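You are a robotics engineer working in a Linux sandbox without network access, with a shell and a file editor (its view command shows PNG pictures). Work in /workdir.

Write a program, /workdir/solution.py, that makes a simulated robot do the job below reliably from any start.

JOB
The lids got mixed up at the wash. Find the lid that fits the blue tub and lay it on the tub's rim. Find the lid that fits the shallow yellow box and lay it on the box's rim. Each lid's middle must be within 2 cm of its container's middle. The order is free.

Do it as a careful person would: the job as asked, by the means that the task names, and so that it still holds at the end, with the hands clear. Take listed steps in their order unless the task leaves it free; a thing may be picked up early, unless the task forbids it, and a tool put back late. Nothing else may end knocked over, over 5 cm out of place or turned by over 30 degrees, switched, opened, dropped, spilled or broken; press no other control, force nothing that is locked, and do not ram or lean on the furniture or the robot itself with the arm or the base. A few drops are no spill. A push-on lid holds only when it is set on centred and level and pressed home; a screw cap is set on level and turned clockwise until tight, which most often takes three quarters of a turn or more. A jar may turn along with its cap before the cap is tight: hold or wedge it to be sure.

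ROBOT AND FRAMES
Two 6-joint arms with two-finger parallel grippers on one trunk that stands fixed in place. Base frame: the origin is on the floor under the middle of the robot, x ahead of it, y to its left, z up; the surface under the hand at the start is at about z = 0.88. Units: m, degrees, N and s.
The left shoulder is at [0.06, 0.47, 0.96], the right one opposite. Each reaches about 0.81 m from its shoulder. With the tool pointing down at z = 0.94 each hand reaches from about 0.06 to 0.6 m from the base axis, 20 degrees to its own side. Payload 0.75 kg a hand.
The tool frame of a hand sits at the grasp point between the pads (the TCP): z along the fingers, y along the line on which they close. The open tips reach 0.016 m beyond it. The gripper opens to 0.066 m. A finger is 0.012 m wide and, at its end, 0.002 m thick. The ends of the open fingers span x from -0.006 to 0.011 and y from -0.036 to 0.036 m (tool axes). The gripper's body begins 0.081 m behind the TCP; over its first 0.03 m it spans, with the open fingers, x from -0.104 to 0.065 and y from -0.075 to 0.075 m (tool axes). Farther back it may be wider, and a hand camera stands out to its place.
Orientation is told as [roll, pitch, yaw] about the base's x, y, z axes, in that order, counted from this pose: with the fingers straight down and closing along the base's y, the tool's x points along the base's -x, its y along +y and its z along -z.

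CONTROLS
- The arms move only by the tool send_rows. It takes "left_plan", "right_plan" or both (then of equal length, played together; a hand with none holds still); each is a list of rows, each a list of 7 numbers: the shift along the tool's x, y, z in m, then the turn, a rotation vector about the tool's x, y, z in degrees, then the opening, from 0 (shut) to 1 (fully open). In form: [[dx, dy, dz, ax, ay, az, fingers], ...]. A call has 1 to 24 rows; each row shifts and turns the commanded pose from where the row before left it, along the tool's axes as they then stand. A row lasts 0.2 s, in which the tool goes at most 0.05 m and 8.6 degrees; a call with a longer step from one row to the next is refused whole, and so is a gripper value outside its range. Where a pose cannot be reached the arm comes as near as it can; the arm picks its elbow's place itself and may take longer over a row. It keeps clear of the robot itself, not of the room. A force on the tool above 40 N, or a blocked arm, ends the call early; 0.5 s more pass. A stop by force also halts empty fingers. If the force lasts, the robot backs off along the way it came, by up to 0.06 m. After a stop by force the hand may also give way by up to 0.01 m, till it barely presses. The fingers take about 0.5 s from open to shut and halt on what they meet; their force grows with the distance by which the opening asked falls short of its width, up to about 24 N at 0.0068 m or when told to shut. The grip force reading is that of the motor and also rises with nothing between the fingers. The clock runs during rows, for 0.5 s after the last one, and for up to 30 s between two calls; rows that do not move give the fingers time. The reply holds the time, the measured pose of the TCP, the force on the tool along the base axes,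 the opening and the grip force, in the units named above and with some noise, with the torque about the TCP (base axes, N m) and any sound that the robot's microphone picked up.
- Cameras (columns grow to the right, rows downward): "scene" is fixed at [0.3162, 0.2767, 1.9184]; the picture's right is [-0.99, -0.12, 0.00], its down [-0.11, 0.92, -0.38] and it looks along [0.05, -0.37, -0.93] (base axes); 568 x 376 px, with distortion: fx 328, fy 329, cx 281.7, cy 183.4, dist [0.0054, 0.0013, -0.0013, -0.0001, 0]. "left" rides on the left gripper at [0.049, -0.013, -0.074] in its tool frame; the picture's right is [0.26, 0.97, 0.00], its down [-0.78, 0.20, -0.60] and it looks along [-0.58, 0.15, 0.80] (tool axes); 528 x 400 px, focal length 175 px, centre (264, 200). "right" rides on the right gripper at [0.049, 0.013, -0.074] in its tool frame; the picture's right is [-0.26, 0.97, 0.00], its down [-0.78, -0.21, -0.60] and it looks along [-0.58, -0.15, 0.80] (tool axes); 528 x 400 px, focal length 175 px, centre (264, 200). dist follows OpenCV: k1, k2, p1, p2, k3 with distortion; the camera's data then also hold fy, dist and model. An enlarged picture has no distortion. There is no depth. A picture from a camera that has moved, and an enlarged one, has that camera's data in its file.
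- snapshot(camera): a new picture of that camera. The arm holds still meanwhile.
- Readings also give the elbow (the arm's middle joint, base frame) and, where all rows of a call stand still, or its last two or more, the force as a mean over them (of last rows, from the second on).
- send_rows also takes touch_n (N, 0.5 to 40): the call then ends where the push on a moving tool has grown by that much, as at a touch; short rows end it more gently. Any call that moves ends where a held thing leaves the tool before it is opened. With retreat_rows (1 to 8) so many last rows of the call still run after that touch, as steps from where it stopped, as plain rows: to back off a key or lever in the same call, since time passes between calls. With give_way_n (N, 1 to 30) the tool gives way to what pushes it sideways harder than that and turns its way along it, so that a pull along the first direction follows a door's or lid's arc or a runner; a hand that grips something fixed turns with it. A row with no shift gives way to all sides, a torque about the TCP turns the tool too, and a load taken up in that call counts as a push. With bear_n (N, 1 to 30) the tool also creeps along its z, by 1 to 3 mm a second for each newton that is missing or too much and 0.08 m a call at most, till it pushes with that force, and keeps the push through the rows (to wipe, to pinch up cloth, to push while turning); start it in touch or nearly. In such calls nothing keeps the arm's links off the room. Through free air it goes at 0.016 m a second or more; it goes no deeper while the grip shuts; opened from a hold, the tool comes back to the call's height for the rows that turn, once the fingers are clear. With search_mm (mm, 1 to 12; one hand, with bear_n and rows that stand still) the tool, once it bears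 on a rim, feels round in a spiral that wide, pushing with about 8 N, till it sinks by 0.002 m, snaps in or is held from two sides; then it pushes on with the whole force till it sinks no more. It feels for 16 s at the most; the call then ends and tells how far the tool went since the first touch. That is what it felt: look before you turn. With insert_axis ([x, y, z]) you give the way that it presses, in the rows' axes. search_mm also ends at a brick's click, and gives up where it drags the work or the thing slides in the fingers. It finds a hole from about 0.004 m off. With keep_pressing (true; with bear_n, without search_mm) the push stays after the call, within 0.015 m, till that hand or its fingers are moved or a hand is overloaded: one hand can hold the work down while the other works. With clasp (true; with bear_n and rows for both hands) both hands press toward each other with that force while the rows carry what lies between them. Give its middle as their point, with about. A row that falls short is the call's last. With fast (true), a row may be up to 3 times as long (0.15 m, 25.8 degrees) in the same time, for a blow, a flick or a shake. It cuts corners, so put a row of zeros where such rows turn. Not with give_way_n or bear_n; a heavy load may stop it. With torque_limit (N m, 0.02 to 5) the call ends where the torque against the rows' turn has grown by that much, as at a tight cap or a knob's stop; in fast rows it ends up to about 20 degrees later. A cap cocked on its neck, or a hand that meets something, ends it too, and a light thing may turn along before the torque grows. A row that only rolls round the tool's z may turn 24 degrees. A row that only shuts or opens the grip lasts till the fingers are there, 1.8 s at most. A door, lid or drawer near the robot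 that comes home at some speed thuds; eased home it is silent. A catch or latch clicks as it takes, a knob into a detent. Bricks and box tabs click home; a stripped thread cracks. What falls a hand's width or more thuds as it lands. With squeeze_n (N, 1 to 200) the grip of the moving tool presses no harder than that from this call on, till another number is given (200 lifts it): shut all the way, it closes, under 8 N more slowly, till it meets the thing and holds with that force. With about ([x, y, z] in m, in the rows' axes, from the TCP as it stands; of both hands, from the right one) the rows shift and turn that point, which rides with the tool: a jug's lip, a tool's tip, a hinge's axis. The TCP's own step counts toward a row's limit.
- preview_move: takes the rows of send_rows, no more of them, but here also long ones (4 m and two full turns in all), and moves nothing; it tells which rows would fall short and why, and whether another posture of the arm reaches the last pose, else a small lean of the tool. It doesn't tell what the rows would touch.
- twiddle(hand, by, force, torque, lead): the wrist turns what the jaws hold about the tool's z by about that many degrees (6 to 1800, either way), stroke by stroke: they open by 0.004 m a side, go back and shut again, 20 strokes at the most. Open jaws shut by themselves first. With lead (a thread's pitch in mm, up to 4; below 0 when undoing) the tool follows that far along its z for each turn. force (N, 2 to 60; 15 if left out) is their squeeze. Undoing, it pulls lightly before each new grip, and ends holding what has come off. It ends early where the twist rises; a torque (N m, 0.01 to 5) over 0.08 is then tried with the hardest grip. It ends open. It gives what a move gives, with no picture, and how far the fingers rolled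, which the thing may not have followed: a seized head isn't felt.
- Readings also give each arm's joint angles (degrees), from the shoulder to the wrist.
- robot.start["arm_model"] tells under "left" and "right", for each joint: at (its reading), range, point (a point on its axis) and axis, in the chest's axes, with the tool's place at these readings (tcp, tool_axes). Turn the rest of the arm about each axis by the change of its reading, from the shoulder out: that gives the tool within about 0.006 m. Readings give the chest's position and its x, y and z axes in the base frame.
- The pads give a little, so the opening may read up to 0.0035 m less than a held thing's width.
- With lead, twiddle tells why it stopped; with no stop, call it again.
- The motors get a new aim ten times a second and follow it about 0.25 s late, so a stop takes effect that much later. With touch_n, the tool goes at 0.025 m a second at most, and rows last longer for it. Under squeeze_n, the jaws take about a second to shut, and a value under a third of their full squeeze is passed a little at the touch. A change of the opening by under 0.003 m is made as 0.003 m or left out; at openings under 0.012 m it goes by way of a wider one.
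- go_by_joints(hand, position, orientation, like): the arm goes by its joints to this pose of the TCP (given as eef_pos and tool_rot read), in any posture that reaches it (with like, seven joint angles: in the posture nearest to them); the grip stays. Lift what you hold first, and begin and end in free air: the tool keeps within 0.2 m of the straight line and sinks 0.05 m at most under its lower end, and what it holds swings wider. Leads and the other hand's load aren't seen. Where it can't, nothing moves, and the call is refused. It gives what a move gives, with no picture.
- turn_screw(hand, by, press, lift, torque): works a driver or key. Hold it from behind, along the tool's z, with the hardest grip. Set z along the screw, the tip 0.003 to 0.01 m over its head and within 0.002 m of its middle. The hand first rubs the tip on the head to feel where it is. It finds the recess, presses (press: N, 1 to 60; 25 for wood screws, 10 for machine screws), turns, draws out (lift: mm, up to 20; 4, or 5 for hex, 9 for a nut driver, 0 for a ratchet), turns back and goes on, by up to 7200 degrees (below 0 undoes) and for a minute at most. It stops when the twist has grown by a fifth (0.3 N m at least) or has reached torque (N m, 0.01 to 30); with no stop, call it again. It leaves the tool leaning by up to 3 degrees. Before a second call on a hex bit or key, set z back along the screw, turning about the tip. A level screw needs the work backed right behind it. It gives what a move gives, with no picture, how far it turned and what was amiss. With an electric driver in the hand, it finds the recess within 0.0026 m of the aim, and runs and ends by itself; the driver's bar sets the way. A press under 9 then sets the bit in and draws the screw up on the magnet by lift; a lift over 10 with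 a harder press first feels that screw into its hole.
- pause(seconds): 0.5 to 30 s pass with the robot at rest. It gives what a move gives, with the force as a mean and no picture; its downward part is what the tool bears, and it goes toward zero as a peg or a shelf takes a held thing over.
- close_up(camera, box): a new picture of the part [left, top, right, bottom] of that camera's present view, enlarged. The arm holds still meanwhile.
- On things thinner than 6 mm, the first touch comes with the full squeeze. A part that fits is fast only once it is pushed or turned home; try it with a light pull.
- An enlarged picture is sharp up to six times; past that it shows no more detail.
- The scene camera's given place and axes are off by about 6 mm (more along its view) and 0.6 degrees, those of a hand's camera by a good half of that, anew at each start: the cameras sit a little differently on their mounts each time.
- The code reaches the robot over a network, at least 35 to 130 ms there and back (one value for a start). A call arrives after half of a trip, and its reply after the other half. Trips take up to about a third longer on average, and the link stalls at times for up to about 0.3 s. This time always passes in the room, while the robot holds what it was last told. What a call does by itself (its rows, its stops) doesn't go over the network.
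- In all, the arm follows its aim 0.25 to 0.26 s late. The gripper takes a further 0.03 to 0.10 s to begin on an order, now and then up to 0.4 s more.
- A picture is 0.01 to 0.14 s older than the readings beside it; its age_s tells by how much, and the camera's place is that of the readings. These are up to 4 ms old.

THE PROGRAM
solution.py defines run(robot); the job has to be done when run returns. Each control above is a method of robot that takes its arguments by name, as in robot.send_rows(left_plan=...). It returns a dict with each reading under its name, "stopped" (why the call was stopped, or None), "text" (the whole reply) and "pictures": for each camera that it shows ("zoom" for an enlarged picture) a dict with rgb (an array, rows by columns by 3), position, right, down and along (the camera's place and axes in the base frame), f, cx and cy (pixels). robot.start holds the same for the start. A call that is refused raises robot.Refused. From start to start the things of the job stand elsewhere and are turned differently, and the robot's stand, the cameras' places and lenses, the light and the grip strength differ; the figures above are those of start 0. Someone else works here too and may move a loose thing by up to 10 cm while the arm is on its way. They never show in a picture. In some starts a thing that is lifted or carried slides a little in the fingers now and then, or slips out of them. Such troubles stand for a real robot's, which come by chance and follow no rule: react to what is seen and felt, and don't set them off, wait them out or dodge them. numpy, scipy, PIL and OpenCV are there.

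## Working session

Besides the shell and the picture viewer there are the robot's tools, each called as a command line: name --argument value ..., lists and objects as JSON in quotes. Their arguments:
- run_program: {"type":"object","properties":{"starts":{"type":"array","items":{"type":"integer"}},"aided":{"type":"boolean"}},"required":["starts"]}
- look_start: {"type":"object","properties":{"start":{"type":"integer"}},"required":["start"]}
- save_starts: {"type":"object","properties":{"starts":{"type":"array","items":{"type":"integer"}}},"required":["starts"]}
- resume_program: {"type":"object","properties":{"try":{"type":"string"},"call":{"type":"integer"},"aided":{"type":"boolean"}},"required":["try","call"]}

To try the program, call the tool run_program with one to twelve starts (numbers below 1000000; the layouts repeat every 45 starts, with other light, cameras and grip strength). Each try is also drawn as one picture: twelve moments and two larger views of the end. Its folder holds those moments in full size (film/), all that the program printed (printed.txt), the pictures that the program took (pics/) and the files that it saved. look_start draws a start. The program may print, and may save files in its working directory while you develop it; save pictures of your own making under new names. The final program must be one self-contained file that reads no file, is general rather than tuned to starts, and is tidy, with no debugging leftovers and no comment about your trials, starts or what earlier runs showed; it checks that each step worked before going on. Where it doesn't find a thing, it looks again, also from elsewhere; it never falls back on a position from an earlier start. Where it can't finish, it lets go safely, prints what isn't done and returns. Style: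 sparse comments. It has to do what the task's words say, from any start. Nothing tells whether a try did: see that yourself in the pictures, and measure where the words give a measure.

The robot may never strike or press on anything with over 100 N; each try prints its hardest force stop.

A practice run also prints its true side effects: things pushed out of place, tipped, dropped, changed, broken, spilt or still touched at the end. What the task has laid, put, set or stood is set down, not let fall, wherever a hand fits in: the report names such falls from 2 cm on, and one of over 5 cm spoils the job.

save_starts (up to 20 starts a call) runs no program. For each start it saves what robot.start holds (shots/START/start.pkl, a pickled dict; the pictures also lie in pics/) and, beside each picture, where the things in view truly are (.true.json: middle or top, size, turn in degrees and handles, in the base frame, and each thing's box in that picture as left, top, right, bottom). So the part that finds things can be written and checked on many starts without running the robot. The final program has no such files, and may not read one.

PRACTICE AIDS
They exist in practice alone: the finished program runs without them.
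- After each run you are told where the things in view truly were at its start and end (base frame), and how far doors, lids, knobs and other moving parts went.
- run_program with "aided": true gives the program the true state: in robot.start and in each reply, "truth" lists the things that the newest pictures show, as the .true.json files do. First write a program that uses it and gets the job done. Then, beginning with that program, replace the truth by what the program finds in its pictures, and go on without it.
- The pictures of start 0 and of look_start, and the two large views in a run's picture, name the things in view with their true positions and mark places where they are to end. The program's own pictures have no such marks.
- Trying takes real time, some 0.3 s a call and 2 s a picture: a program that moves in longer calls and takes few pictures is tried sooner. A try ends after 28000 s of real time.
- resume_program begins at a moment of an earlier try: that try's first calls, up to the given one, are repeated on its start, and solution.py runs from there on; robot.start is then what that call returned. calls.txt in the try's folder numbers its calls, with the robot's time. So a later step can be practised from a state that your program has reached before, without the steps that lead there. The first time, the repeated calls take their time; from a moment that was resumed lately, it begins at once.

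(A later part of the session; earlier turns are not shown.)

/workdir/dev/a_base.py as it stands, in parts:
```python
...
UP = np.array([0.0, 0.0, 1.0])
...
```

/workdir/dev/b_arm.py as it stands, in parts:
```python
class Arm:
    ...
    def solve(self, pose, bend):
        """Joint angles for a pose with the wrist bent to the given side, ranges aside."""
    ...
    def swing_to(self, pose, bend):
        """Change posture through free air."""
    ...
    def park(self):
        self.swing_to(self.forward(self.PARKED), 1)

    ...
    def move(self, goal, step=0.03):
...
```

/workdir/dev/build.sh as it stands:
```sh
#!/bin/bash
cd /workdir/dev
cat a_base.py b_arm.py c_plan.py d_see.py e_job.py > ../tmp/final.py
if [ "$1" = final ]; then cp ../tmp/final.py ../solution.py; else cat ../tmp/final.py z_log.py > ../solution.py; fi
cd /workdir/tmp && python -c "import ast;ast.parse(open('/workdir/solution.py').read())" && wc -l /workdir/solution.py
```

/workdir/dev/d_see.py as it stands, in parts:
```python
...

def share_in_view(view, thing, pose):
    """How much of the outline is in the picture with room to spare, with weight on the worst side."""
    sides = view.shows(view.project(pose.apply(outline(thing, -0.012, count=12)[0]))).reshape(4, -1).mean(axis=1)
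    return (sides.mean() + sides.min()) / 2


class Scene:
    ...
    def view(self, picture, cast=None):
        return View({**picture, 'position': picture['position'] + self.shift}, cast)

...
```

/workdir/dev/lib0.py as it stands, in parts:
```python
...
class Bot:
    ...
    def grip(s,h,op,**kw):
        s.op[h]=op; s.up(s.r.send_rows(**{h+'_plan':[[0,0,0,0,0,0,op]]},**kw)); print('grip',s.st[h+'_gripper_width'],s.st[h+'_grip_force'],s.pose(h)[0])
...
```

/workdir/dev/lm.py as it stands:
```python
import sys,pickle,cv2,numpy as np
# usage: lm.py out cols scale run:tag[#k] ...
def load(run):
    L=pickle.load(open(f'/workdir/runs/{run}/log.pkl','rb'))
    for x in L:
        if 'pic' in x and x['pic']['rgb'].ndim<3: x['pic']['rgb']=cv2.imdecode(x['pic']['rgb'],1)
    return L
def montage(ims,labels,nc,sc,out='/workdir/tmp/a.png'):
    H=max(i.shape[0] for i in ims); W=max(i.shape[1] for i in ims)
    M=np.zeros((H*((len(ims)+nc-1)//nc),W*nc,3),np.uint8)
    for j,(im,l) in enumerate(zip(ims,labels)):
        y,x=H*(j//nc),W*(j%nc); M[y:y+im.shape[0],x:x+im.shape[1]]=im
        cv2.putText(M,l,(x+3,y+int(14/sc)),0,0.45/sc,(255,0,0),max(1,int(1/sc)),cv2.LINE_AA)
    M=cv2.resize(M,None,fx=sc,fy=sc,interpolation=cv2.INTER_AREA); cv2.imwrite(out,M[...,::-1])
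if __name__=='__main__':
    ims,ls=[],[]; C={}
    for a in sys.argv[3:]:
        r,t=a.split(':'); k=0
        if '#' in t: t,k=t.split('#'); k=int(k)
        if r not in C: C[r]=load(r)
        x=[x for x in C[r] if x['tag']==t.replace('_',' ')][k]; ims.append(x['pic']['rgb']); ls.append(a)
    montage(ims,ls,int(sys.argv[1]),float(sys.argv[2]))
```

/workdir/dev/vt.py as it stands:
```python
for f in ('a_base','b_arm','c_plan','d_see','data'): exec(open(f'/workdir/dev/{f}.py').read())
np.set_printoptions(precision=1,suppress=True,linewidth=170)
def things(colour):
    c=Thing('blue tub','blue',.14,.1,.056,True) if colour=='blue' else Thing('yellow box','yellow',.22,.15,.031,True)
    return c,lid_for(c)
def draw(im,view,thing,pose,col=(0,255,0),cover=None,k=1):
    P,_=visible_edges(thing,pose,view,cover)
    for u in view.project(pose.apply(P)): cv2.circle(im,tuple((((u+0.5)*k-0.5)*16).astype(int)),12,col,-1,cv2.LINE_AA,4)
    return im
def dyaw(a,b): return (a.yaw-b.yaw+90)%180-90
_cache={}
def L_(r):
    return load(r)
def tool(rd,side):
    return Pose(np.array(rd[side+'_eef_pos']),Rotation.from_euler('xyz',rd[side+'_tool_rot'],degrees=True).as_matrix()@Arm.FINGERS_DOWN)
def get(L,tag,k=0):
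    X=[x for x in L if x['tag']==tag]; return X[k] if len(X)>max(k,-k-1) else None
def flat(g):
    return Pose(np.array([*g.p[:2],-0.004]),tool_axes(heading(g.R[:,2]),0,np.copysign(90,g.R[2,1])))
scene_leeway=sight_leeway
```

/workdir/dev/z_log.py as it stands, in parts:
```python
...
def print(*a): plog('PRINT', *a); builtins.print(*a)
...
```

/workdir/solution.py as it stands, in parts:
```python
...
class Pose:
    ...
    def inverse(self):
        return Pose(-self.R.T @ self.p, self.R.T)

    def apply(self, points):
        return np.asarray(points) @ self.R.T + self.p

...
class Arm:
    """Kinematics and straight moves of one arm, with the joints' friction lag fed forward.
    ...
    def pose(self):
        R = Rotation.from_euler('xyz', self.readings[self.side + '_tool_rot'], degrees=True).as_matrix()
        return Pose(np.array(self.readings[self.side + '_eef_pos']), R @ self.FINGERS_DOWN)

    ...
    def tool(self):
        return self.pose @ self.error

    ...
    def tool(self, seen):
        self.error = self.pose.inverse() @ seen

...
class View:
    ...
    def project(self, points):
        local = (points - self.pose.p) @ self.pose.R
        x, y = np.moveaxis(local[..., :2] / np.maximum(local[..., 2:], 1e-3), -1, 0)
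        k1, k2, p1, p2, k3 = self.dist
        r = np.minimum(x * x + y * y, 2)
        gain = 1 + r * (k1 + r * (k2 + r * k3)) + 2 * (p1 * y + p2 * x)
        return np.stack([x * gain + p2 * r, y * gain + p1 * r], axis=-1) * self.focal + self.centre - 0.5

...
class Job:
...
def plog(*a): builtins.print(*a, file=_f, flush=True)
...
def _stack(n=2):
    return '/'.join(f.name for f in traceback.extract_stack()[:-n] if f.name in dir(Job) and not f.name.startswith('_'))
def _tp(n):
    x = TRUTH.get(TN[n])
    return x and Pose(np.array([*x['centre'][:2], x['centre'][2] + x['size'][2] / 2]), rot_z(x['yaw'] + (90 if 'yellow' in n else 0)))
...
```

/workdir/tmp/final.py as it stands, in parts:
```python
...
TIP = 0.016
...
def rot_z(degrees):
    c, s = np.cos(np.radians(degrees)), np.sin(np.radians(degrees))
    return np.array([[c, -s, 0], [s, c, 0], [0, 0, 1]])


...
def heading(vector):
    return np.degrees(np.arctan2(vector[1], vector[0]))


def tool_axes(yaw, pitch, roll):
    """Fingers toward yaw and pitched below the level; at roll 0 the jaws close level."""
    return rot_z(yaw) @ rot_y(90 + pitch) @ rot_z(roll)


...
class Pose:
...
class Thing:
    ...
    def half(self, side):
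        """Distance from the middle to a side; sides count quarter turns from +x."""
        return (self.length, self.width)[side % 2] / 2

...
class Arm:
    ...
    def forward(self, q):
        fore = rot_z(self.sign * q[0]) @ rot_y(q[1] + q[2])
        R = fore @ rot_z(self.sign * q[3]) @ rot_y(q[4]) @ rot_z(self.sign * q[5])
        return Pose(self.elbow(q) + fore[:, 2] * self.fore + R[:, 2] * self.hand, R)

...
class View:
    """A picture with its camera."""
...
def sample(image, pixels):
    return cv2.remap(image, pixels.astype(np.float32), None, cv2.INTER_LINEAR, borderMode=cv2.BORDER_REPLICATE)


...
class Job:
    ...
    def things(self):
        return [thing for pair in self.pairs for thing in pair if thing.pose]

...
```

View /workdir/tmp/a.png

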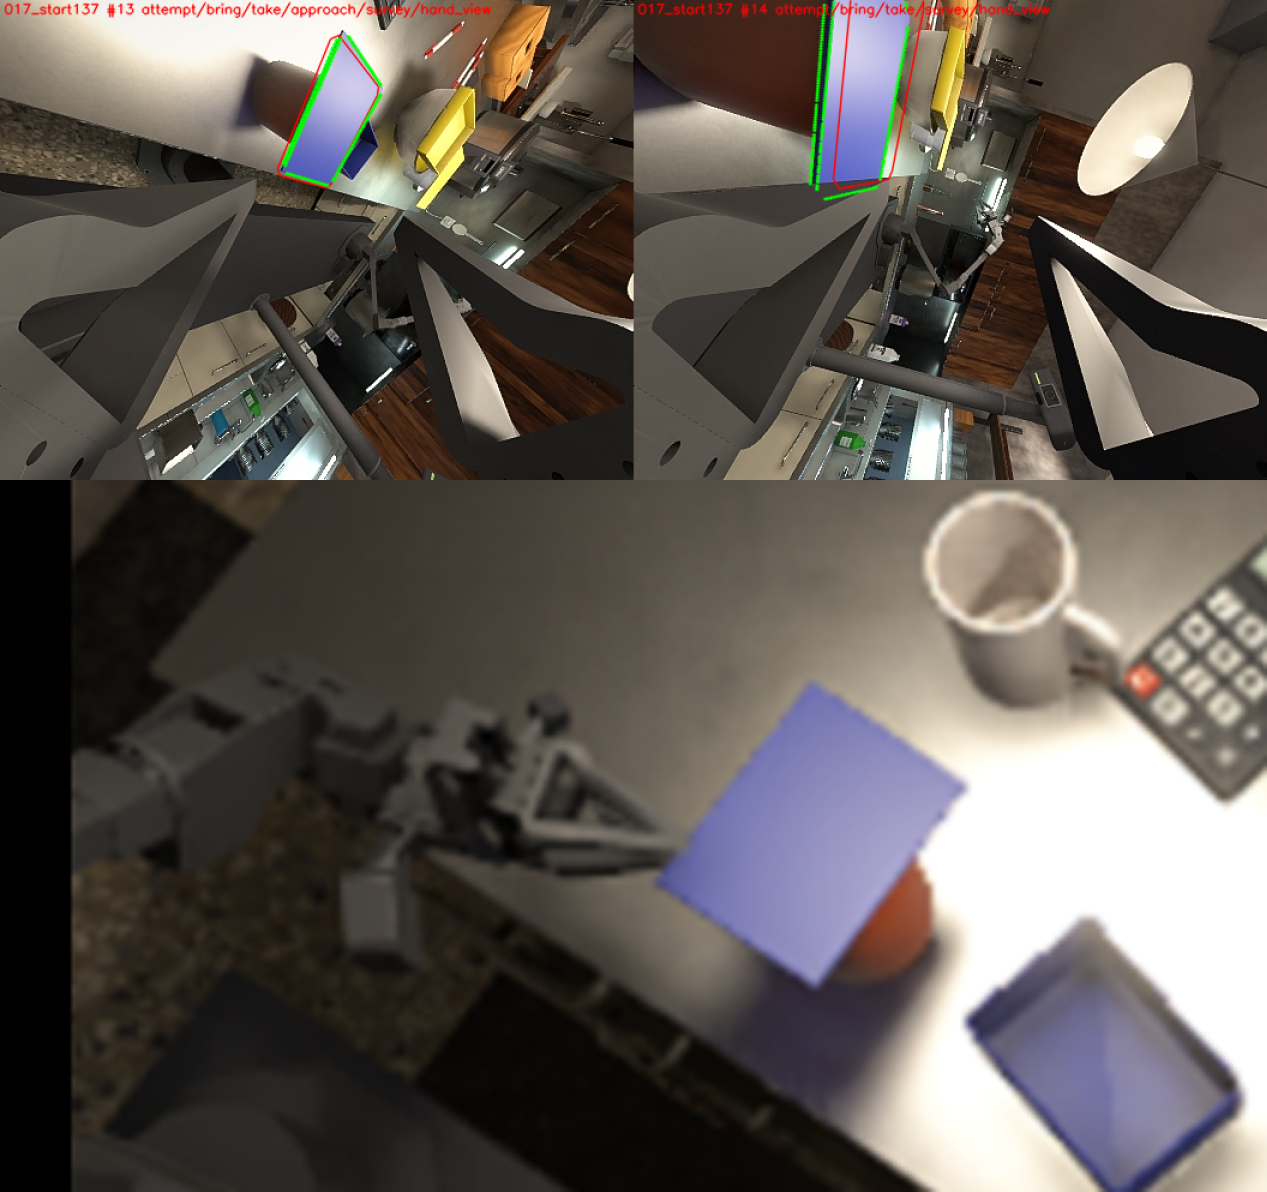

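```bash
cd /workdir; cat > dev/y_dbg.py <<'E'

_n=[0]
def dbg(self, tag):
    job=JOB[0]; lid=job.pairs[0][1]
    a=self.robot.snapshot(camera=self.side)['pictures'][self.side]['rgb']
    c=job.scene.whole.project(self.tool.p)
    b=self.robot.close_up(camera='scene',box=[int(c[0]-45),int(c[1]-32),int(c[0]+45),int(c[1]+32)])['pictures']['zoom']['rgb']
    b=cv2.resize(b,(int(b.shape[1]*400/b.shape[0]),400))
    cv2.imwrite('dbg%d.png'%_n[0],np.hstack([a,b])[...,::-1]); _n[0]+=1
    T=_tp(lid.name)
    plog('DBG',tag,'w',self.width,'tool in lid', T.inverse().apply(self.tool.p)*1000,'pose in lid',T.inverse().apply(self.pose.p)*1000,'lid',TRUTH['blue tub lid'],'F',STATE[self.side+'_force'])
_j2=Arm.set_jaws
def sj(self,opening,rows=1):
    if 'take' in _stack(1) and opening==0.25: dbg(self,'before')
    _j2(self,opening,rows)
    if 'take' in _stack(1) and opening in(0,0.25): dbg(self,'after %s'%opening)
    if _n[0]>=6: raise SystemExit
Arm.set_jaws=sj
JOB=[]
_init=Job.__init__
def init(self,robot): _init(self,robot); JOB.append(self)
Job.__init__=init
_run2=run
def run(robot):
    try: _run2(robot)
    except SystemExit: pass
E
dev/build.sh; cat dev/y_dbg.py >> solution.py
```

```text
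1149 /workdir/solution.py
```

run_program --starts '[137]' --aided true

```text
start 137: the program ran to its end; ended at 44 s after 50 calls; force stops 0; side effects: blue tub lid is still touched; picture: runs/018_start137/film.png
truly, at the start (base frame, m): blue tub lid middle [0.42, 0.27, 1.009], turned -180.0 degrees; blue tub middle [0.421, 0.087, 0.908], turned 75.0 degrees; yellow food box lid middle [0.48, -0.4, 1.009], turned 90.0 degrees; yellow food box middle [0.56, -0.17, 1.006], turned 180.0 degrees; sugar pot middle [0.42, 0.27, 0.942], turned 90.0 degrees; mixing bowl middle [0.56, -0.17, 0.935], turned 90.0 degrees; measuring cup middle [0.48, -0.4, 0.943], turned 90.0 degrees; calculator equals key middle [0.62, 0.137, 0.899], slid to -0.0 (shut 0.0, open 0.002); calculator divide key middle [0.625, 0.16, 0.899], slid to -0.0 (shut 0.0, open 0.002); calculator zero key middle [0.63, 0.184, 0.899], slid to -0.0 (shut 0.0, open 0.002); calculator plus key middle [0.643, 0.132, 0.899], slid to -0.0 (shut 0.0, open 0.002); mug middle [0.617, 0.266, 0.936], turned -85.0 degrees; calculator three key middle [0.648, 0.156, 0.899], slid to -0.0 (shut 0.0, open 0.002); calculator clear key middle [0.635, 0.207, 0.899], slid to -0.0 (shut 0.0, open 0.002)
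truly, at the end (base frame, m): blue tub lid middle [0.425, 0.266, 1.021], turned 178.0 degrees; blue tub middle [0.421, 0.087, 0.908], turned 75.0 degrees; yellow food box lid middle [0.48, -0.4, 1.009], turned 90.0 degrees; yellow food box middle [0.56, -0.17, 1.006], turned 180.0 degrees; sugar pot middle [0.42, 0.27, 0.942], turned 90.0 degrees; mug middle [0.617, 0.266, 0.936], turned -85.0 degrees; calculator clear key middle [0.635, 0.207, 0.899], slid to -0.0 (shut 0.0, open 0.002); calculator zero key middle [0.63, 0.184, 0.899], slid to -0.0 (shut 0.0, open 0.002); calculator divide key middle [0.625, 0.16, 0.899], slid to -0.0 (shut 0.0, open 0.002); calculator equals key middle [0.62, 0.137, 0.899], slid to -0.0 (shut 0.0, open 0.002); calculator one key middle [0.658, 0.202, 0.899], slid to -0.0 (shut 0.0, open 0.002); calculator two key middle [0.653, 0.179, 0.899], slid to -0.0 (shut 0.0, open 0.002); calculator three key middle [0.648, 0.156, 0.899], slid to -0.0 (shut 0.0, open 0.002); calculator plus key middle [0.643, 0.132, 0.899], slid to -0.0 (shut 0.0, open 0.002); calculator four key middle [0.681, 0.198, 0.899], slid to -0.0 (shut 0.0, open 0.002); calculator five key middle [0.676, 0.174, 0.899], slid to -0.0 (shut 0.0, open 0.002)
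truly, parts that move: calculator equals key slides from 0 (shut) to 2 (open) mm: -0 at the start, -0 to -0 on the way, -0 at the end; calculator divide key slides from 0 (shut) to 2 (open) mm: -0 at the start, -0 to -0 on the way, -0 at the end; calculator zero key slides from 0 (shut) to 2 (open) mm: -0 at the start, -0 to -0 on the way, -0 at the end; calculator plus key slides from 0 (shut) to 2 (open) mm: -0 at the start, -0 to -0 on the way, -0 at the end; calculator three key slides from 0 (shut) to 2 (open) mm: -0 at the start, -0 to -0 on the way, -0 at the end; calculator clear key slides from 0 (shut) to 2 (open) mm: -0 at the start, -0 to -0 on the way, -0 at the end; calculator one key slides from 0 (shut) to 2 (open) mm: -0 at the start, -0 to -0 on the way, -0 at the end; calculator two key slides from 0 (shut) to 2 (open) mm: -0 at the start, -0 to -0 on the way, -0 at the end
```

```bash
cd /workdir; cat runs/018_start137/log.txt | cut -c1-260; python - <<'E'
import cv2,numpy as np
ims=[cv2.imread(f'/workdir/runs/018_start137/dbg{i}.png') for i in (0,2,3,5)]
cv2.imwrite('/workdir/tmp/a.png',np.vstack(ims))
E
```

```text
NOTE attempt/withdraw None [('left hand out of reach, approached as far as the arm can', 'row 3 (row 3: joint 5 at its end (1 is at the shoulder); short by 0.013 m and 1.')] 1.2
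  #13 take/approach/survey lidb s0.64 u0.72  moved [ 5.  -6.4 -2. ] 3.3 err [ 5.  8. -7.] 
  #14 take/survey lidb s0.59 u0.71  moved [ -9.7  -2.2 -10.3] 2.1 err [-5.  9. -6.] 
DBG before w 0.066 tool in lid [ 53.  -59.9   5. ] pose in lid [ 59.1 -49.7   9.8] lid {'name': 'blue tub lid', 'centre': [0.42, 0.27, 1.009], 'size': [0.144, 0.104, 0.008], 'yaw': -180.0, 'tilt': 0, 'foot_top_z': [1.005, 1.013]} F [-2.6, 1.3, -7.8]
DBG after 0.25 w 0.0165 tool in lid [ 52.3 -62.1   0.6] pose in lid [ 58.6 -52.    5.4] lid {'name': 'blue tub lid', 'centre': [0.421, 0.268, 1.014], 'size': [0.144, 0.104, 0.008], 'yaw': -179.0, 'tilt': 7, 'foot_top_z': [0.999, 1.03]} F [3.3, 1.2, -5.9]
  shut attempt/bring/take left w 0.0027 E [ 8.2 -6.7 -7.3] 4.4 t 37.9
DBG after 0 w 0.0027 tool in lid [ 53.1 -62.2  -4.1] pose in lid [ 59.2 -52.    0.7] lid {'name': 'blue tub lid', 'centre': [0.421, 0.267, 1.019], 'size': [0.144, 0.104, 0.008], 'yaw': 180.0, 'tilt': 9, 'foot_top_z': [1.004, 1.034]} F [-1.5, 0.7, -0.2]
DBG before w 0.0658 tool in lid [ 53.7 -62.2   5.7] pose in lid [ 57.5 -44.2  10.5] lid {'name': 'blue tub lid', 'centre': [0.421, 0.268, 1.009], 'size': [0.144, 0.104, 0.008], 'yaw': 179.0, 'tilt': 0, 'foot_top_z': [1.005, 1.013]} F [3.4, -0.1, 4.4]
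DBG after 0.25 w 0.017 tool in lid [ 57.1 -64.1  -1.6] pose in lid [ 60.8 -46.    3.2] lid {'name': 'blue tub lid', 'centre': [0.424, 0.267, 1.015], 'size': [0.144, 0.104, 0.008], 'yaw': 179.0, 'tilt': 9, 'foot_top_z': [0.997, 1.033]} F [2.9, 0.0, 5.0]
  shut attempt/bring/take left w 0.0067 E [  8.1  -8.3 -15.1] 4.4 t 44.3
DBG after 0 w 0.0067 tool in lid [ 59.4 -64.1  -7.8] pose in lid [ 62.7 -45.9  -3. ] lid {'name': 'blue tub lid', 'centre': [0.425, 0.266, 1.021], 'size': [0.144, 0.104, 0.008], 'yaw': 178.0, 'tilt': 8, 'foot_top_z': [1.006, 1.035]} F [-0.1, -2.7, 3.3]
Traceback (most recent call last):
  File "solution.py", line 1144, in run
    try: _run(Spy(robot))
         ~~~~^^^^^^^^^^^^
  File "solution.py", line 1078, in run
    job.attempt(container, lid, attempts > 0)
    ~~~~~~~~~~~^^^^^^^^^^^^^^^^^^^^^^^^^^^^^^
  File "solution.py", line 1056, in attempt
    self.bring(container, lid)
    ~~~~~~~~~~^^^^^^^^^^^^^^^^
  File "solution.py", line 962, in bring
    self.take(grasp, lid)
    ~~~~~~~~~^^^^^^^^^^^^
  File "solution.py", line 896, in take
    arm.set_jaws(0)
    ~~~~~~~~~~~~^^^
  File "solution.py", line 1166, in sj
    if _n[0]>=6: raise SystemExit
                 ^^^^^^^^^^^^^^^^
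SystemExit

END 44.3 rel [174.  42.  89.] y-77 t8 c [421.  87. 936.] | rel [230. -80.  -9.] y-90 t0 c [ 560. -170. 1022.]
```

View /workdir/tmp/a.png

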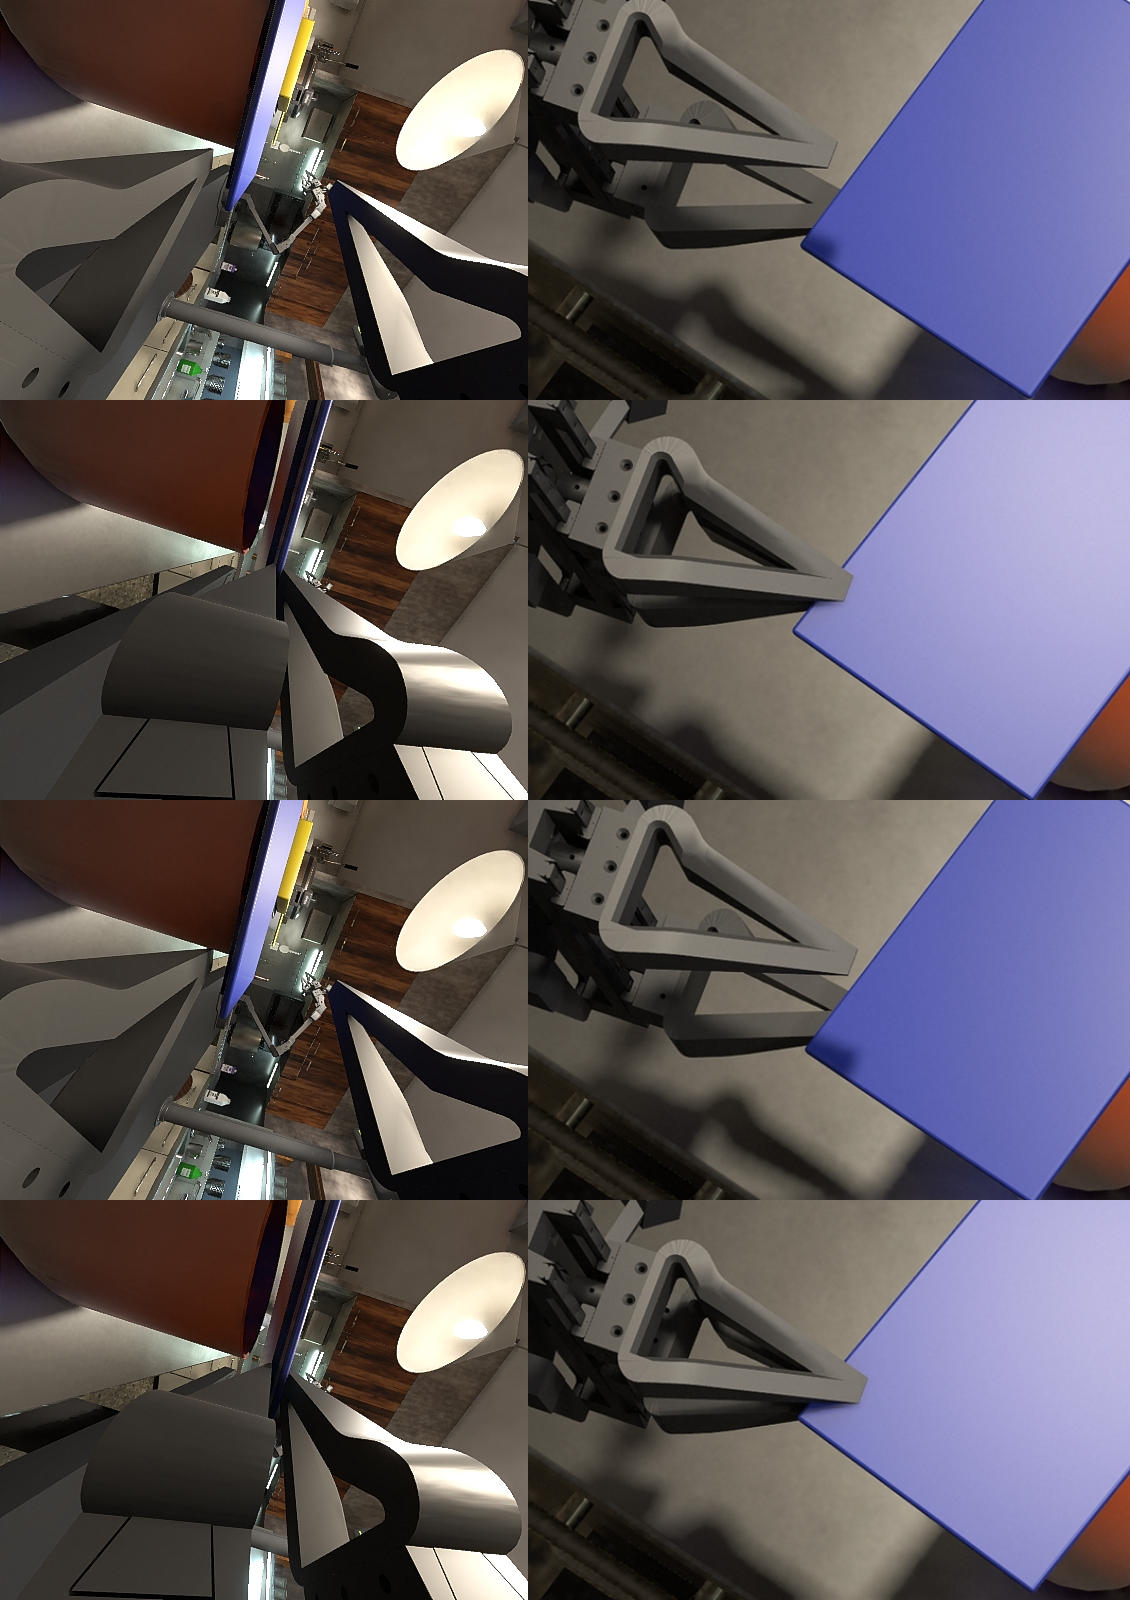

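```bash
cd /workdir; cat dev/data.py; cat > dev/t11.py <<'E'
exec(open('/workdir/dev/vt.py').read())
import glob,os
ims=[];ls=[]
K=3000
for r in sorted(os.path.basename(p) for a in sys.argv[2:] for p in glob.glob('/workdir/runs/'+a)):
    L=load(r)
    for x in L:
        if x['tag'].endswith('aim/check_hold') and x['fits'] and sys.argv[1] in x['fits'][0]['name']:
            f=x['fits'][0]; v=View({**x['pic'],'position':f['cam']},f['cast'])
            G=Pose(*f['guess']); P=Pose(*f['pose']); tcp=f['leeway'][0]
            side=min(('left','right'),key=lambda s:np.linalg.norm(np.array(x['rd'][s+'_eef_pos'])-tcp))
            z=G.R.T@tool(x['rd'],side).R[:,2]; h=round(heading(z)/5)*5
            tip=G.inverse().apply(tcp)+rot_z(h)[:,0]*TIP; tip[2]=0.002
            s=np.argmax([-z[0],-z[1],z[0],z[1]]); R=rot_z(90*s+180)
            a,b=np.meshgrid(np.arange(-.03,.025,1/K),np.arange(.025,-.025,-1/K))
            pts=tip+a[...,None]*R[:,0]+b[...,None]*R[:,1]
            im=sample(x['pic']['rgb'],v.project(P.apply(pts))).copy()
            im=np.clip(im*(170/max(60,np.percentile(im,90))),0,255).astype(np.uint8)
            cv2.drawMarker(im,(90,75),(255,0,0),cv2.MARKER_CROSS,14,1)
            for k in (-15,-10,-5,5,10): cv2.line(im,(90+3*k,144),(90+3*k,149),(255,0,0))
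            ims.append(im); ls.append(r[2:3]+r[9:]+side[0]+' %d'%((h-90*s)%360-180))
montage(ims,ls,7,1)
E
python dev/t11.py blue '013*' '016*' '017*' && cp tmp/a.png tmp/b.png && python dev/t11.py yellow '013*' '016*' '017*' && python -c "
import cv2,numpy as np
cv2.imwrite('tmp/a.png',np.vstack([cv2.imread('tmp/b.png'),cv2.imread('tmp/a.png')]))"
```

```text
import pickle,glob,json,cv2,numpy as np,os,sys,time
sys.path.insert(0,'/workdir/dev')
from lm import load,montage
RUNS=sorted(os.path.basename(os.path.dirname(p)) for p in glob.glob('/workdir/runs/0[01][09]_*/log.pkl'))
NAMES={'blue':('blue tub','blue tub lid'),'yellow':('yellow food box','yellow food box lid')}
def true_pose(x):
    return Pose(np.array([*x['centre'][:2],x['centre'][2]+x['size'][2]/2]),rot_z(x['yaw']+(90 if 'yellow' in x['name'] else 0)))
```

View /workdir/tmp/a.png

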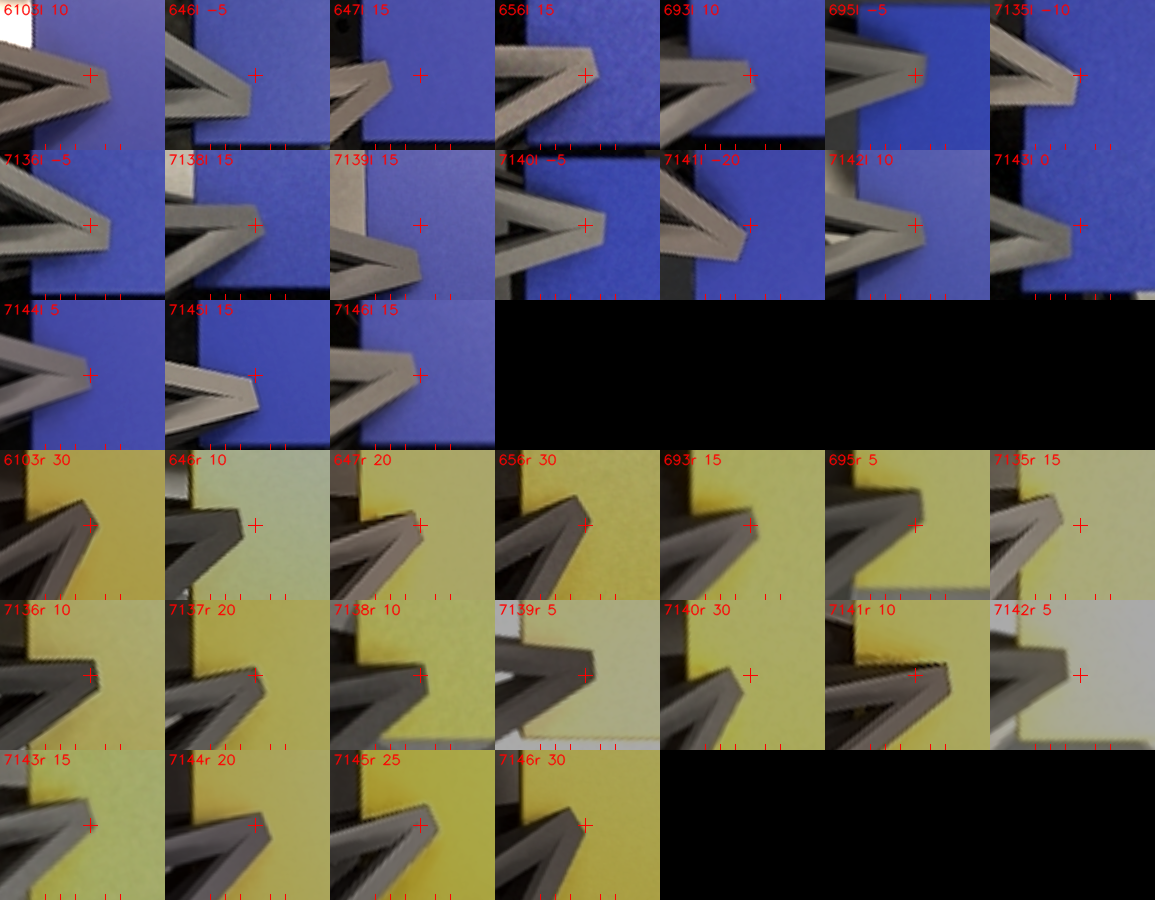

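```bash
cd /workdir; grep -l CHANGED runs/*/log.txt; grep -c REFUSED runs/*/log.txt | grep -v ':0'; cat dev/pt4.py; cat > dev/t12.py <<'E'
exec(open('/workdir/dev/vt.py').read())
import glob,os
class R: start=pickle.load(open('/workdir/shots/0/start.pkl','rb'))
arms={s:Arm(R,s,dict(R.start)) for s in ('left','right')}
def prof(arm,q0,q1):
    P=np.array([arm.forward(q0+(q1-q0)*k).p for k in np.linspace(0,1,41)])
    d=(P[-1]-P[0])/np.linalg.norm(P[-1]-P[0]); t=np.clip((P-P[0])@d,0,np.linalg.norm(P[-1]-P[0]))
    return np.linalg.norm(P-P[0]-t[:,None]*d,axis=1).max(), min(P[0,2],P[-1,2])-P[:,2].min()
for r in sorted(os.path.basename(p) for a in sys.argv[1:] for p in glob.glob('/workdir/runs/'+a)):
    for x in load(r):
        if x['tag'].endswith('approach/survey/hand_view'):
            side=min(arms,key=lambda s:np.linalg.norm(np.array(x['rd'][s+'_eef_pos'])-x['pic']['position']))
            q=np.array(x['rd'][side+'_joint angles'])[Arm.JOINTS]
            a,b=prof(arms[side],Arm.PARKED,q)
            if a>0.14 or b>0.03 or '140' in r: print(r,x['tag'][8:14],side,q,'dev %.3f sink %.3f'%(a,b), np.array(x['rd'][side+'_eef_pos'])*100)
E
python dev/t12.py '016*' '017*'
```

```text
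runs/010_start0/log.txt
runs/010_start13/log.txt
runs/010_start15/log.txt
runs/010_start16/log.txt
runs/010_start17/log.txt
runs/010_start18/log.txt
runs/010_start48/log.txt
runs/010_start5/log.txt
runs/010_start6/log.txt
runs/010_start7/log.txt
runs/010_start8/log.txt
runs/010_start9/log.txt
runs/012_start0/log.txt
runs/013_start10/log.txt
runs/013_start17/log.txt
runs/013_start4/log.txt
runs/017_start137/log.txt
runs/017_start140/log.txt:1
import pickle,json,time,sys
for f in ('a_base','b_arm','c_plan'): exec(open(f'/workdir/dev/{f}.py').read())
np.set_printoptions(precision=3,suppress=True)
class Rb: pass
r=Rb(); r.start=pickle.load(open('/workdir/shots/0/start.pkl','rb')); arms=[Arm(r,s,dict(r.start)) for s in('left','right')]
print([[round(a.slack(a.solve(watch_pose(a,np.array([x,-a.sign*y,1])),1))) for x in(0.35,0.47,0.6) for y in (0,0.08,0.35)] for a in arms])
rng=np.random.default_rng(int(sys.argv[1])); n=0; C=[]
while n<int(sys.argv[2]):
    dy=rng.choice([0,.05,.1,.15]); dx=rng.choice([0,0,.05]); b=np.array([*rng.normal(size=2)*0.012,0])
    tub=Thing('blue tub','blue',.14,.1,.056,True); box=Thing('yellow food box','yellow',.22,.15,.031,True); th=[tub,lid_for(tub),box,lid_for(box)]
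    P=[(rng.uniform(.345,.5),.17+dy-rng.uniform(.145,.26),.936,rng.uniform(0,180)),(.42+dx,.17+dy,1.013,0),(.56+dx,-.27+dy,1.022,90),(.48+dx,-.5+dy,1.013,0)]
    for t,p in zip(th,P):
        t.pose=Pose(np.array(p[:3])+b+UP*rng.normal()*0.007*(t is not tub),rot_z(p[3]+rng.normal()*0.7)); t.stand=t.pose+-UP*t.depth if t.raised else None
    G=tub.pose.apply([[x*.07,y*.05,0] for x in np.linspace(-1,1,7) for y in np.linspace(-1,1,7)])
    if G[:,0].min()<0.295+b[0] or np.hypot(*(G-box.pose.p)[:,:2].T).min()<0.12 or np.all(np.abs(G-th[1].pose.p)[:,:2]<[.082,.062],axis=1).any(): continue
    n+=1; h=max(t.pose.p[2] for t in th)+CARRY_RISE
    for k in (0,2):
        c,l=th[k],th[k+1]; o=[t for t in th if t is not c and t is not l]
        g=plan_grasp(arms,l,c,o,h)
        if g is None: print(n,c.name,'NONE',P[0],dx,dy,b); continue
        lp=lay_pose(c,l,g.grip,g.side,g.end); give=lp@g.grip; take=take_pose(l,g.grip); gt=clearance(take,obstacles(th))
        l.pose=lp.levelled().at_height(c.pose.p[2]+0.008); side=(g.side+2*g.end)%4; out=c.pose.R@rot_z(90*side)[:,0]
        e=l.pose.at_height(c.pose.p[2]+.002).p+out*l.half(side); way=(l.pose.p-c.pose.p)@out
        p=plan_push(arms,e+out*.025,e-out*way,th)
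        up=g.arm.path_slack([carried(backed_off(give),h),carried(backed_off(give),h+SWING_RISE)],g.bend)
        C.append((k,g.cost,p.cost if p else 99,up,gt,clearance(give,obstacles(th,l))))
        if not p or g.cost>9: print(n,c.name,'cost %.1f'%g.cost,'push',p and p.cost,np.round(P[0],3),dx,dy,b,'yaw %d -> %d'%(heading(take.R[:,2]),heading(give.R[:,2])),g.arm.side)
        l.pose=c.pose+UP*0.004
C=np.array(C)
for k in (0,2): print(k,np.percentile(C[C[:,0]==k,1:],[0,10,50,90,100],axis=0).T)
016_start103 bring/ left [ 75.1  -7.4 104.7 109.7 -82.9   4.4] dev 0.233 sink 0.000 [ 32.6  19.5 115.8]
016_start103 bring/ right [  30.9   12.    64.4  139.1 -101.    -8.7] dev 0.293 sink 0.000 [ 47.8 -37.  115.9]
016_start46 bring/ left [ -10.4   -1.    96.2 -111.9 -102.5  170.2] dev 0.248 sink 0.000 [ 39.1  34.7 116.5]
016_start46 push/a right [ 68.   32.   44.9 -16.7  97.6  67.5] dev 0.177 sink 0.000 [ 30.7  -1.  106. ]
016_start47 bring/ left [ -13.4  -10.5   91.5 -139.7  -96.2    7.5] dev 0.254 sink 0.000 [ 38.4  41.5 116. ]
016_start56 bring/ left [   6.3  -11.8   90.8 -143.4  -85.4   23.9] dev 0.257 sink 0.000 [ 38.2  31.5 116.9]
016_start56 push/a left [58.5 24.4 57.5 -5.8 82.3 19.7] dev 0.161 sink 0.000 [ 35.4   2.9 106. ]
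016_start56 bring/ right [  38.7    5.4   76.   129.  -102.    -1.9] dev 0.275 sink 0.000 [ 43.7 -36.2 117. ]
016_start93 bring/ left [ 68.2  -1.1  80.5 140.3 -94.3 -11.8] dev 0.296 sink 0.000 [ 31.3  18.1 116.3]
016_start93 push/a left [64.6 22.5 60.3 -9.  82.6 31. ] dev 0.168 sink 0.000 [ 31.    1.6 106.2]
016_start95 bring/ left [   6.9   12.8   62.2 -139.2 -100.9   11.5] dev 0.302 sink 0.000 [ 45.8  29.3 116.4]
016_start95 push/a right [ 61.6  27.8  51.9 -15.7  92.7  60.1] dev 0.158 sink 0.000 [ 35.2  -4.5 106.1]
017_start135 bring/ left [ 53.7 -44.  131.5 119.7 -48.8 -22.5] dev 0.168 sink 0.000 [ 32.4  33.1 116.1]
017_start135 push/a left [ 70.   22.1  61.  -17.8  97.4  87.5] dev 0.156 sink 0.000 [ 27.6   5.6 106.2]
017_start136 bring/ left [  -9.8   -1.    95.9 -111.7 -102.4  170.6] dev 0.248 sink 0.000 [ 39.1  34.3 116.7]
017_start136 push/a right [ 66.1  34.4  40.7 -16.9  99.1  65.6] dev 0.177 sink 0.000 [ 32.5  -1.1 106. ]
017_start137 bring/ left [ -16.6  -10.8   91.1 -139.4  -99.1    5.4] dev 0.254 sink 0.000 [ 37.6  43.  116.4]
017_start137 bring/ left [ -13.1  -13.4   92.5 -140.3  -94.5   12.3] dev 0.251 sink 0.000 [ 37.7  41.3 116.9]
017_start137 bring/ left [  -9.7  -14.2   93.2 -141.2  -90.8   16.6] dev 0.250 sink 0.000 [ 38.2  39.8 116.9]
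017_start137 bring/ left [  -2.7  -21.5   99.7 -145.4  -81.9   30. ] dev 0.239 sink 0.000 [ 36.5  37.2 116.8]
017_start138 bring/ left [ 74.8   1.1  84.6 130.  -96.8  -0.7] dev 0.295 sink 0.000 [ 29.9  17.2 115.3]
017_start138 push/a left [64.1 23.  59.3 -9.  83.2 30.7] dev 0.167 sink 0.000 [ 31.4   1.6 106.2]
017_start139 bring/ left [ 81.  -10.7 107.3 110.2 -88.5   5.7] dev 0.240 sink 0.000 [ 29.1  20.5 116.2]
017_start140 bring/ left [   6.9   17.5   55.8 -138.9 -101.8   13.3] dev 0.311 sink 0.000 [ 47.9  29.  116.1]
017_start140 push/a right [ 60.7  26.5  54.  -15.5  91.4  58.9] dev 0.154 sink 0.000 [ 35.7  -5.1 106.1]
017_start140 bring/ right [  33.     8.3   69.   139.1 -101.8   -6.8] dev 0.288 sink 0.000 [ 45.5 -36.7 116.1]
017_start140 push/a right [24.2  4.2 69.5 -7.1 90.5 22.7] dev 0.059 sink 0.000 [ 45.6 -31.9 114.8]
017_start140 push/a right [30.2 17.1 51.7 -8.6 96.3 27.3] dev 0.084 sink 0.000 [ 48.6 -25.6 114.7]
017_start141 bring/ left [ 41.5 -38.8 129.9 132.8 -27.8 -38.6] dev 0.147 sink 0.000 [ 35.5  30.  115.8]
017_start141 push/a right [ 64.8  18.3  66.6 -10.7  81.7  37.1] dev 0.158 sink 0.000 [ 30.4  -3.7 106.2]
017_start142 bring/ left [ 68.9   3.   75.4 141.1 -92.  -16.7] dev 0.303 sink 0.000 [ 31.9  14.8 116.4]
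017_start142 push/a left [52.5 26.3 54.1 -0.5 82.6 91.3] dev 0.155 sink 0.000 [ 39.1   4.2 106.2]
017_start143 bring/ left [ -14.6   -6.1   98.2 -121.2 -102.5  170.9] dev 0.245 sink 0.000 [ 37.3  37.9 115.4]
017_start143 push/a left [  61.3   17.6   68.   -13.9   84.  -128.4] dev 0.144 sink 0.000 [ 33.3   7.  106. ]
017_start144 bring/ left [ 76.4 -27.8 120.9 110.1 -85.8   2. ] dev 0.213 sink 0.000 [ 29.5  29.7 116.8]
017_start144 push/a left [ 71.3  21.   62.7 -16.   89.5  64. ] dev 0.166 sink 0.000 [ 26.8   2.9 106.1]
017_start145 bring/ left [ -30.7   -4.9  101.6 -112.2 -102.5  168.6] dev 0.228 sink 0.000 [ 39.3  45.8 116.1]
017_start146 bring/ left [   7.6  -11.1   91.2 -143.3  -84.4   23.9] dev 0.257 sink 0.000 [ 38.4  30.7 116.4]
017_start146 push/a left [59.5 25.  56.4 -6.  82.8 20. ] dev 0.164 sink 0.000 [ 34.8   2.2 106. ]
017_start146 bring/ right [  31.2   10.5   65.1  139.  -102.1   -8.4] dev 0.292 sink 0.000 [ 46.8 -37.2 116.6]
```

```bash
cd /workdir; cat dev/a_base.py dev/b_arm.py > solution.py; cat >> solution.py <<'E'
def run(robot):
    np.set_printoptions(precision=0,suppress=True)
    rd=dict(robot.start); arms=[Arm(robot,s,rd) for s in ('left','right')]
    for a in arms:
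        a.move(a.tool+UP*0.02); a.park()
    rng=np.random.default_rng(1); ok=0
    def go(a,P,b):
        try: a.swing_to(P,b); return True
        except robot.Refused as e: return False
    for n in range(60):
        a=arms[n%3>0]
        q=np.array([[7,17.5,55.8,-139,-101.8,13],[33,8.3,69,139,-102,-7],[31,12,64,139,-101,-9]][n%3])+rng.uniform(-1,1,6)*[5,3,3,4,1,8]
        P=a.forward(q)
        if go(a,P,-1): ok+=1
        else:
            again=go(a,P,-1); print(n,a.side,q,'refused; again',again)
            if not again:
                mid=a.forward((a.joints+q)/2); via=Pose((a.pose.p+P.p)/2,mid.R)
                b=1 if (a.joints+q)[4]>0 else -1
                print('  via',a.solve(via,b),go(a,via,b),a.joints,go(a,P,-1),a.joints)
        if not go(a,a.forward(a.PARKED),1): print(n,'park refused',go(a,a.forward(a.PARKED),1))
    print(ok)
E
```

```text
(no output)
```

run_program --starts '[140]' --aided true

```text
start 140: the program ran to its end; ended at 539 s after 124 calls; force stops 0; side effects: none; picture: runs/019_start140/film.png
truly, at the start (base frame, m): blue tub lid middle [0.42, 0.17, 1.009], turned -180.0 degrees; blue tub middle [0.41, -0.062, 0.908], turned 90.0 degrees; yellow food box lid middle [0.48, -0.5, 1.009], turned 90.0 degrees; yellow food box middle [0.56, -0.27, 1.006], turned 180.0 degrees; mixing bowl middle [0.56, -0.27, 0.935], turned 90.0 degrees; sugar pot middle [0.42, 0.17, 0.942], turned 90.0 degrees; measuring cup middle [0.48, -0.5, 0.943], turned 90.0 degrees; mug middle [0.617, 0.166, 0.936], turned -85.0 degrees; top counter drawer middle [0.543, 0.399, 0.744], slid to 0.0 (shut 0.0, open 0.46)
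truly, at the end (base frame, m): blue tub lid middle [0.42, 0.17, 1.009], turned -180.0 degrees; blue tub middle [0.41, -0.062, 0.908], turned 90.0 degrees; yellow food box lid middle [0.48, -0.5, 1.009], turned 90.0 degrees; yellow food box middle [0.56, -0.27, 1.006], turned 180.0 degrees; sugar pot lid middle [0.36, -0.7, 0.915], turned 90.0 degrees; measuring cup middle [0.48, -0.5, 0.943], turned 90.0 degrees
truly, parts that move: top counter drawer slides from 0 (shut) to 460 (open) mm: 0 at the start, 0 to 0 on the way, 0 at the end; calculator clear key slides from 0 (shut) to 2 (open) mm: -0 at the start, -0 to -0 on the way, -0 at the end; calculator zero key slides from 0 (shut) to 2 (open) mm: -0 at the start, -0 to -0 on the way, -0 at the end; calculator one key slides from 0 (shut) to 2 (open) mm: -0 at the start, -0 to -0 on the way, -0 at the end; calculator divide key slides from 0 (shut) to 2 (open) mm: -0 at the start, -0 to -0 on the way, -0 at the end; calculator two key slides from 0 (shut) to 2 (open) mm: -0 at the start, -0 to -0 on the way, -0 at the end; calculator four key slides from 0 (shut) to 2 (open) mm: -0 at the start, -0 to -0 on the way, -0 at the end; calculator three key slides from 0 (shut) to 2 (open) mm: -0 at the start, -0 to -0 on the way, -0 at the end
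60
```

```bash
cd /workdir; dev/build.sh; python - <<'E'
p='/workdir/dev/d_see.py'; s=open(p).read()
new='''def seen_grip(view, lid, pose, grip):
    """The grip moved to where the upper finger shows on the top of the held lid."""
    steps = np.linspace(-0.04, 0.04, 81)
    along, across = np.meshgrid(steps, steps)
    shifts = along[..., None] * grip.R[:, 2] + across[..., None] * grip.R[:, 0]
    points = (grip.apply([0, 0, TIP]) + shifts) * [1, 1, 0]
    on_lid = np.all(np.abs(points[..., :2]) < [lid.half(0) - 0.002, lid.half(1) - 0.002], axis=2)
    rgb = sample(view.rgb, view.project(pose.apply(points)))
    contrast = np.linalg.norm(rgb - np.median(rgb[on_lid], axis=0), axis=2)
    covered = np.clip(contrast / np.percentile(contrast[on_lid], 99) * 4 - 2, -1, 1) * on_lid
    wedge = (along < 0) & (np.abs(across) < 0.005 - 0.3 * along)
    overlap = cv2.filter2D(covered, -1, wedge * 1.0, borderType=cv2.BORDER_CONSTANT)
    best = np.unravel_index(overlap.argmax(), overlap.shape)
    return grip + shifts[best] if overlap[best] > 30 and np.linalg.norm(shifts[best]) < 0.022 else grip


'''
s=s.replace('\n\n\n\ndef share_in_view','\n\n\n'+new+'def share_in_view')
open(p,'w').write(s)
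p='/workdir/dev/t11.py'; s=open(p).read()
s=s.replace("            ims.append(im)","""            lid=things(sys.argv[1])[1]; g=Pose(np.zeros(3),tool_axes(h,0,90)); g=g+(tip-g.R[:,2]*TIP); g2=seen_grip(v,lid,P,g); d=(g2.p-g.p)@R*K
            cv2.drawMarker(im,(int(90+d[0]),int(75-d[1])),(0,255,0) if g2 is not g else (255,255,255),cv2.MARKER_TILTED_CROSS,10,1)
            ims.append(im)""")
open(p,'w').write(s)
E
python dev/t11.py blue '016*' '017*' && cp tmp/a.png tmp/b.png && python dev/t11.py yellow '016*' '017*' && python -c "
import cv2,numpy as np
cv2.imwrite('tmp/a.png',np.vstack([cv2.imread('tmp/b.png'),cv2.imread('tmp/a.png')]))"
```

```text
1149 /workdir/solution.py
```

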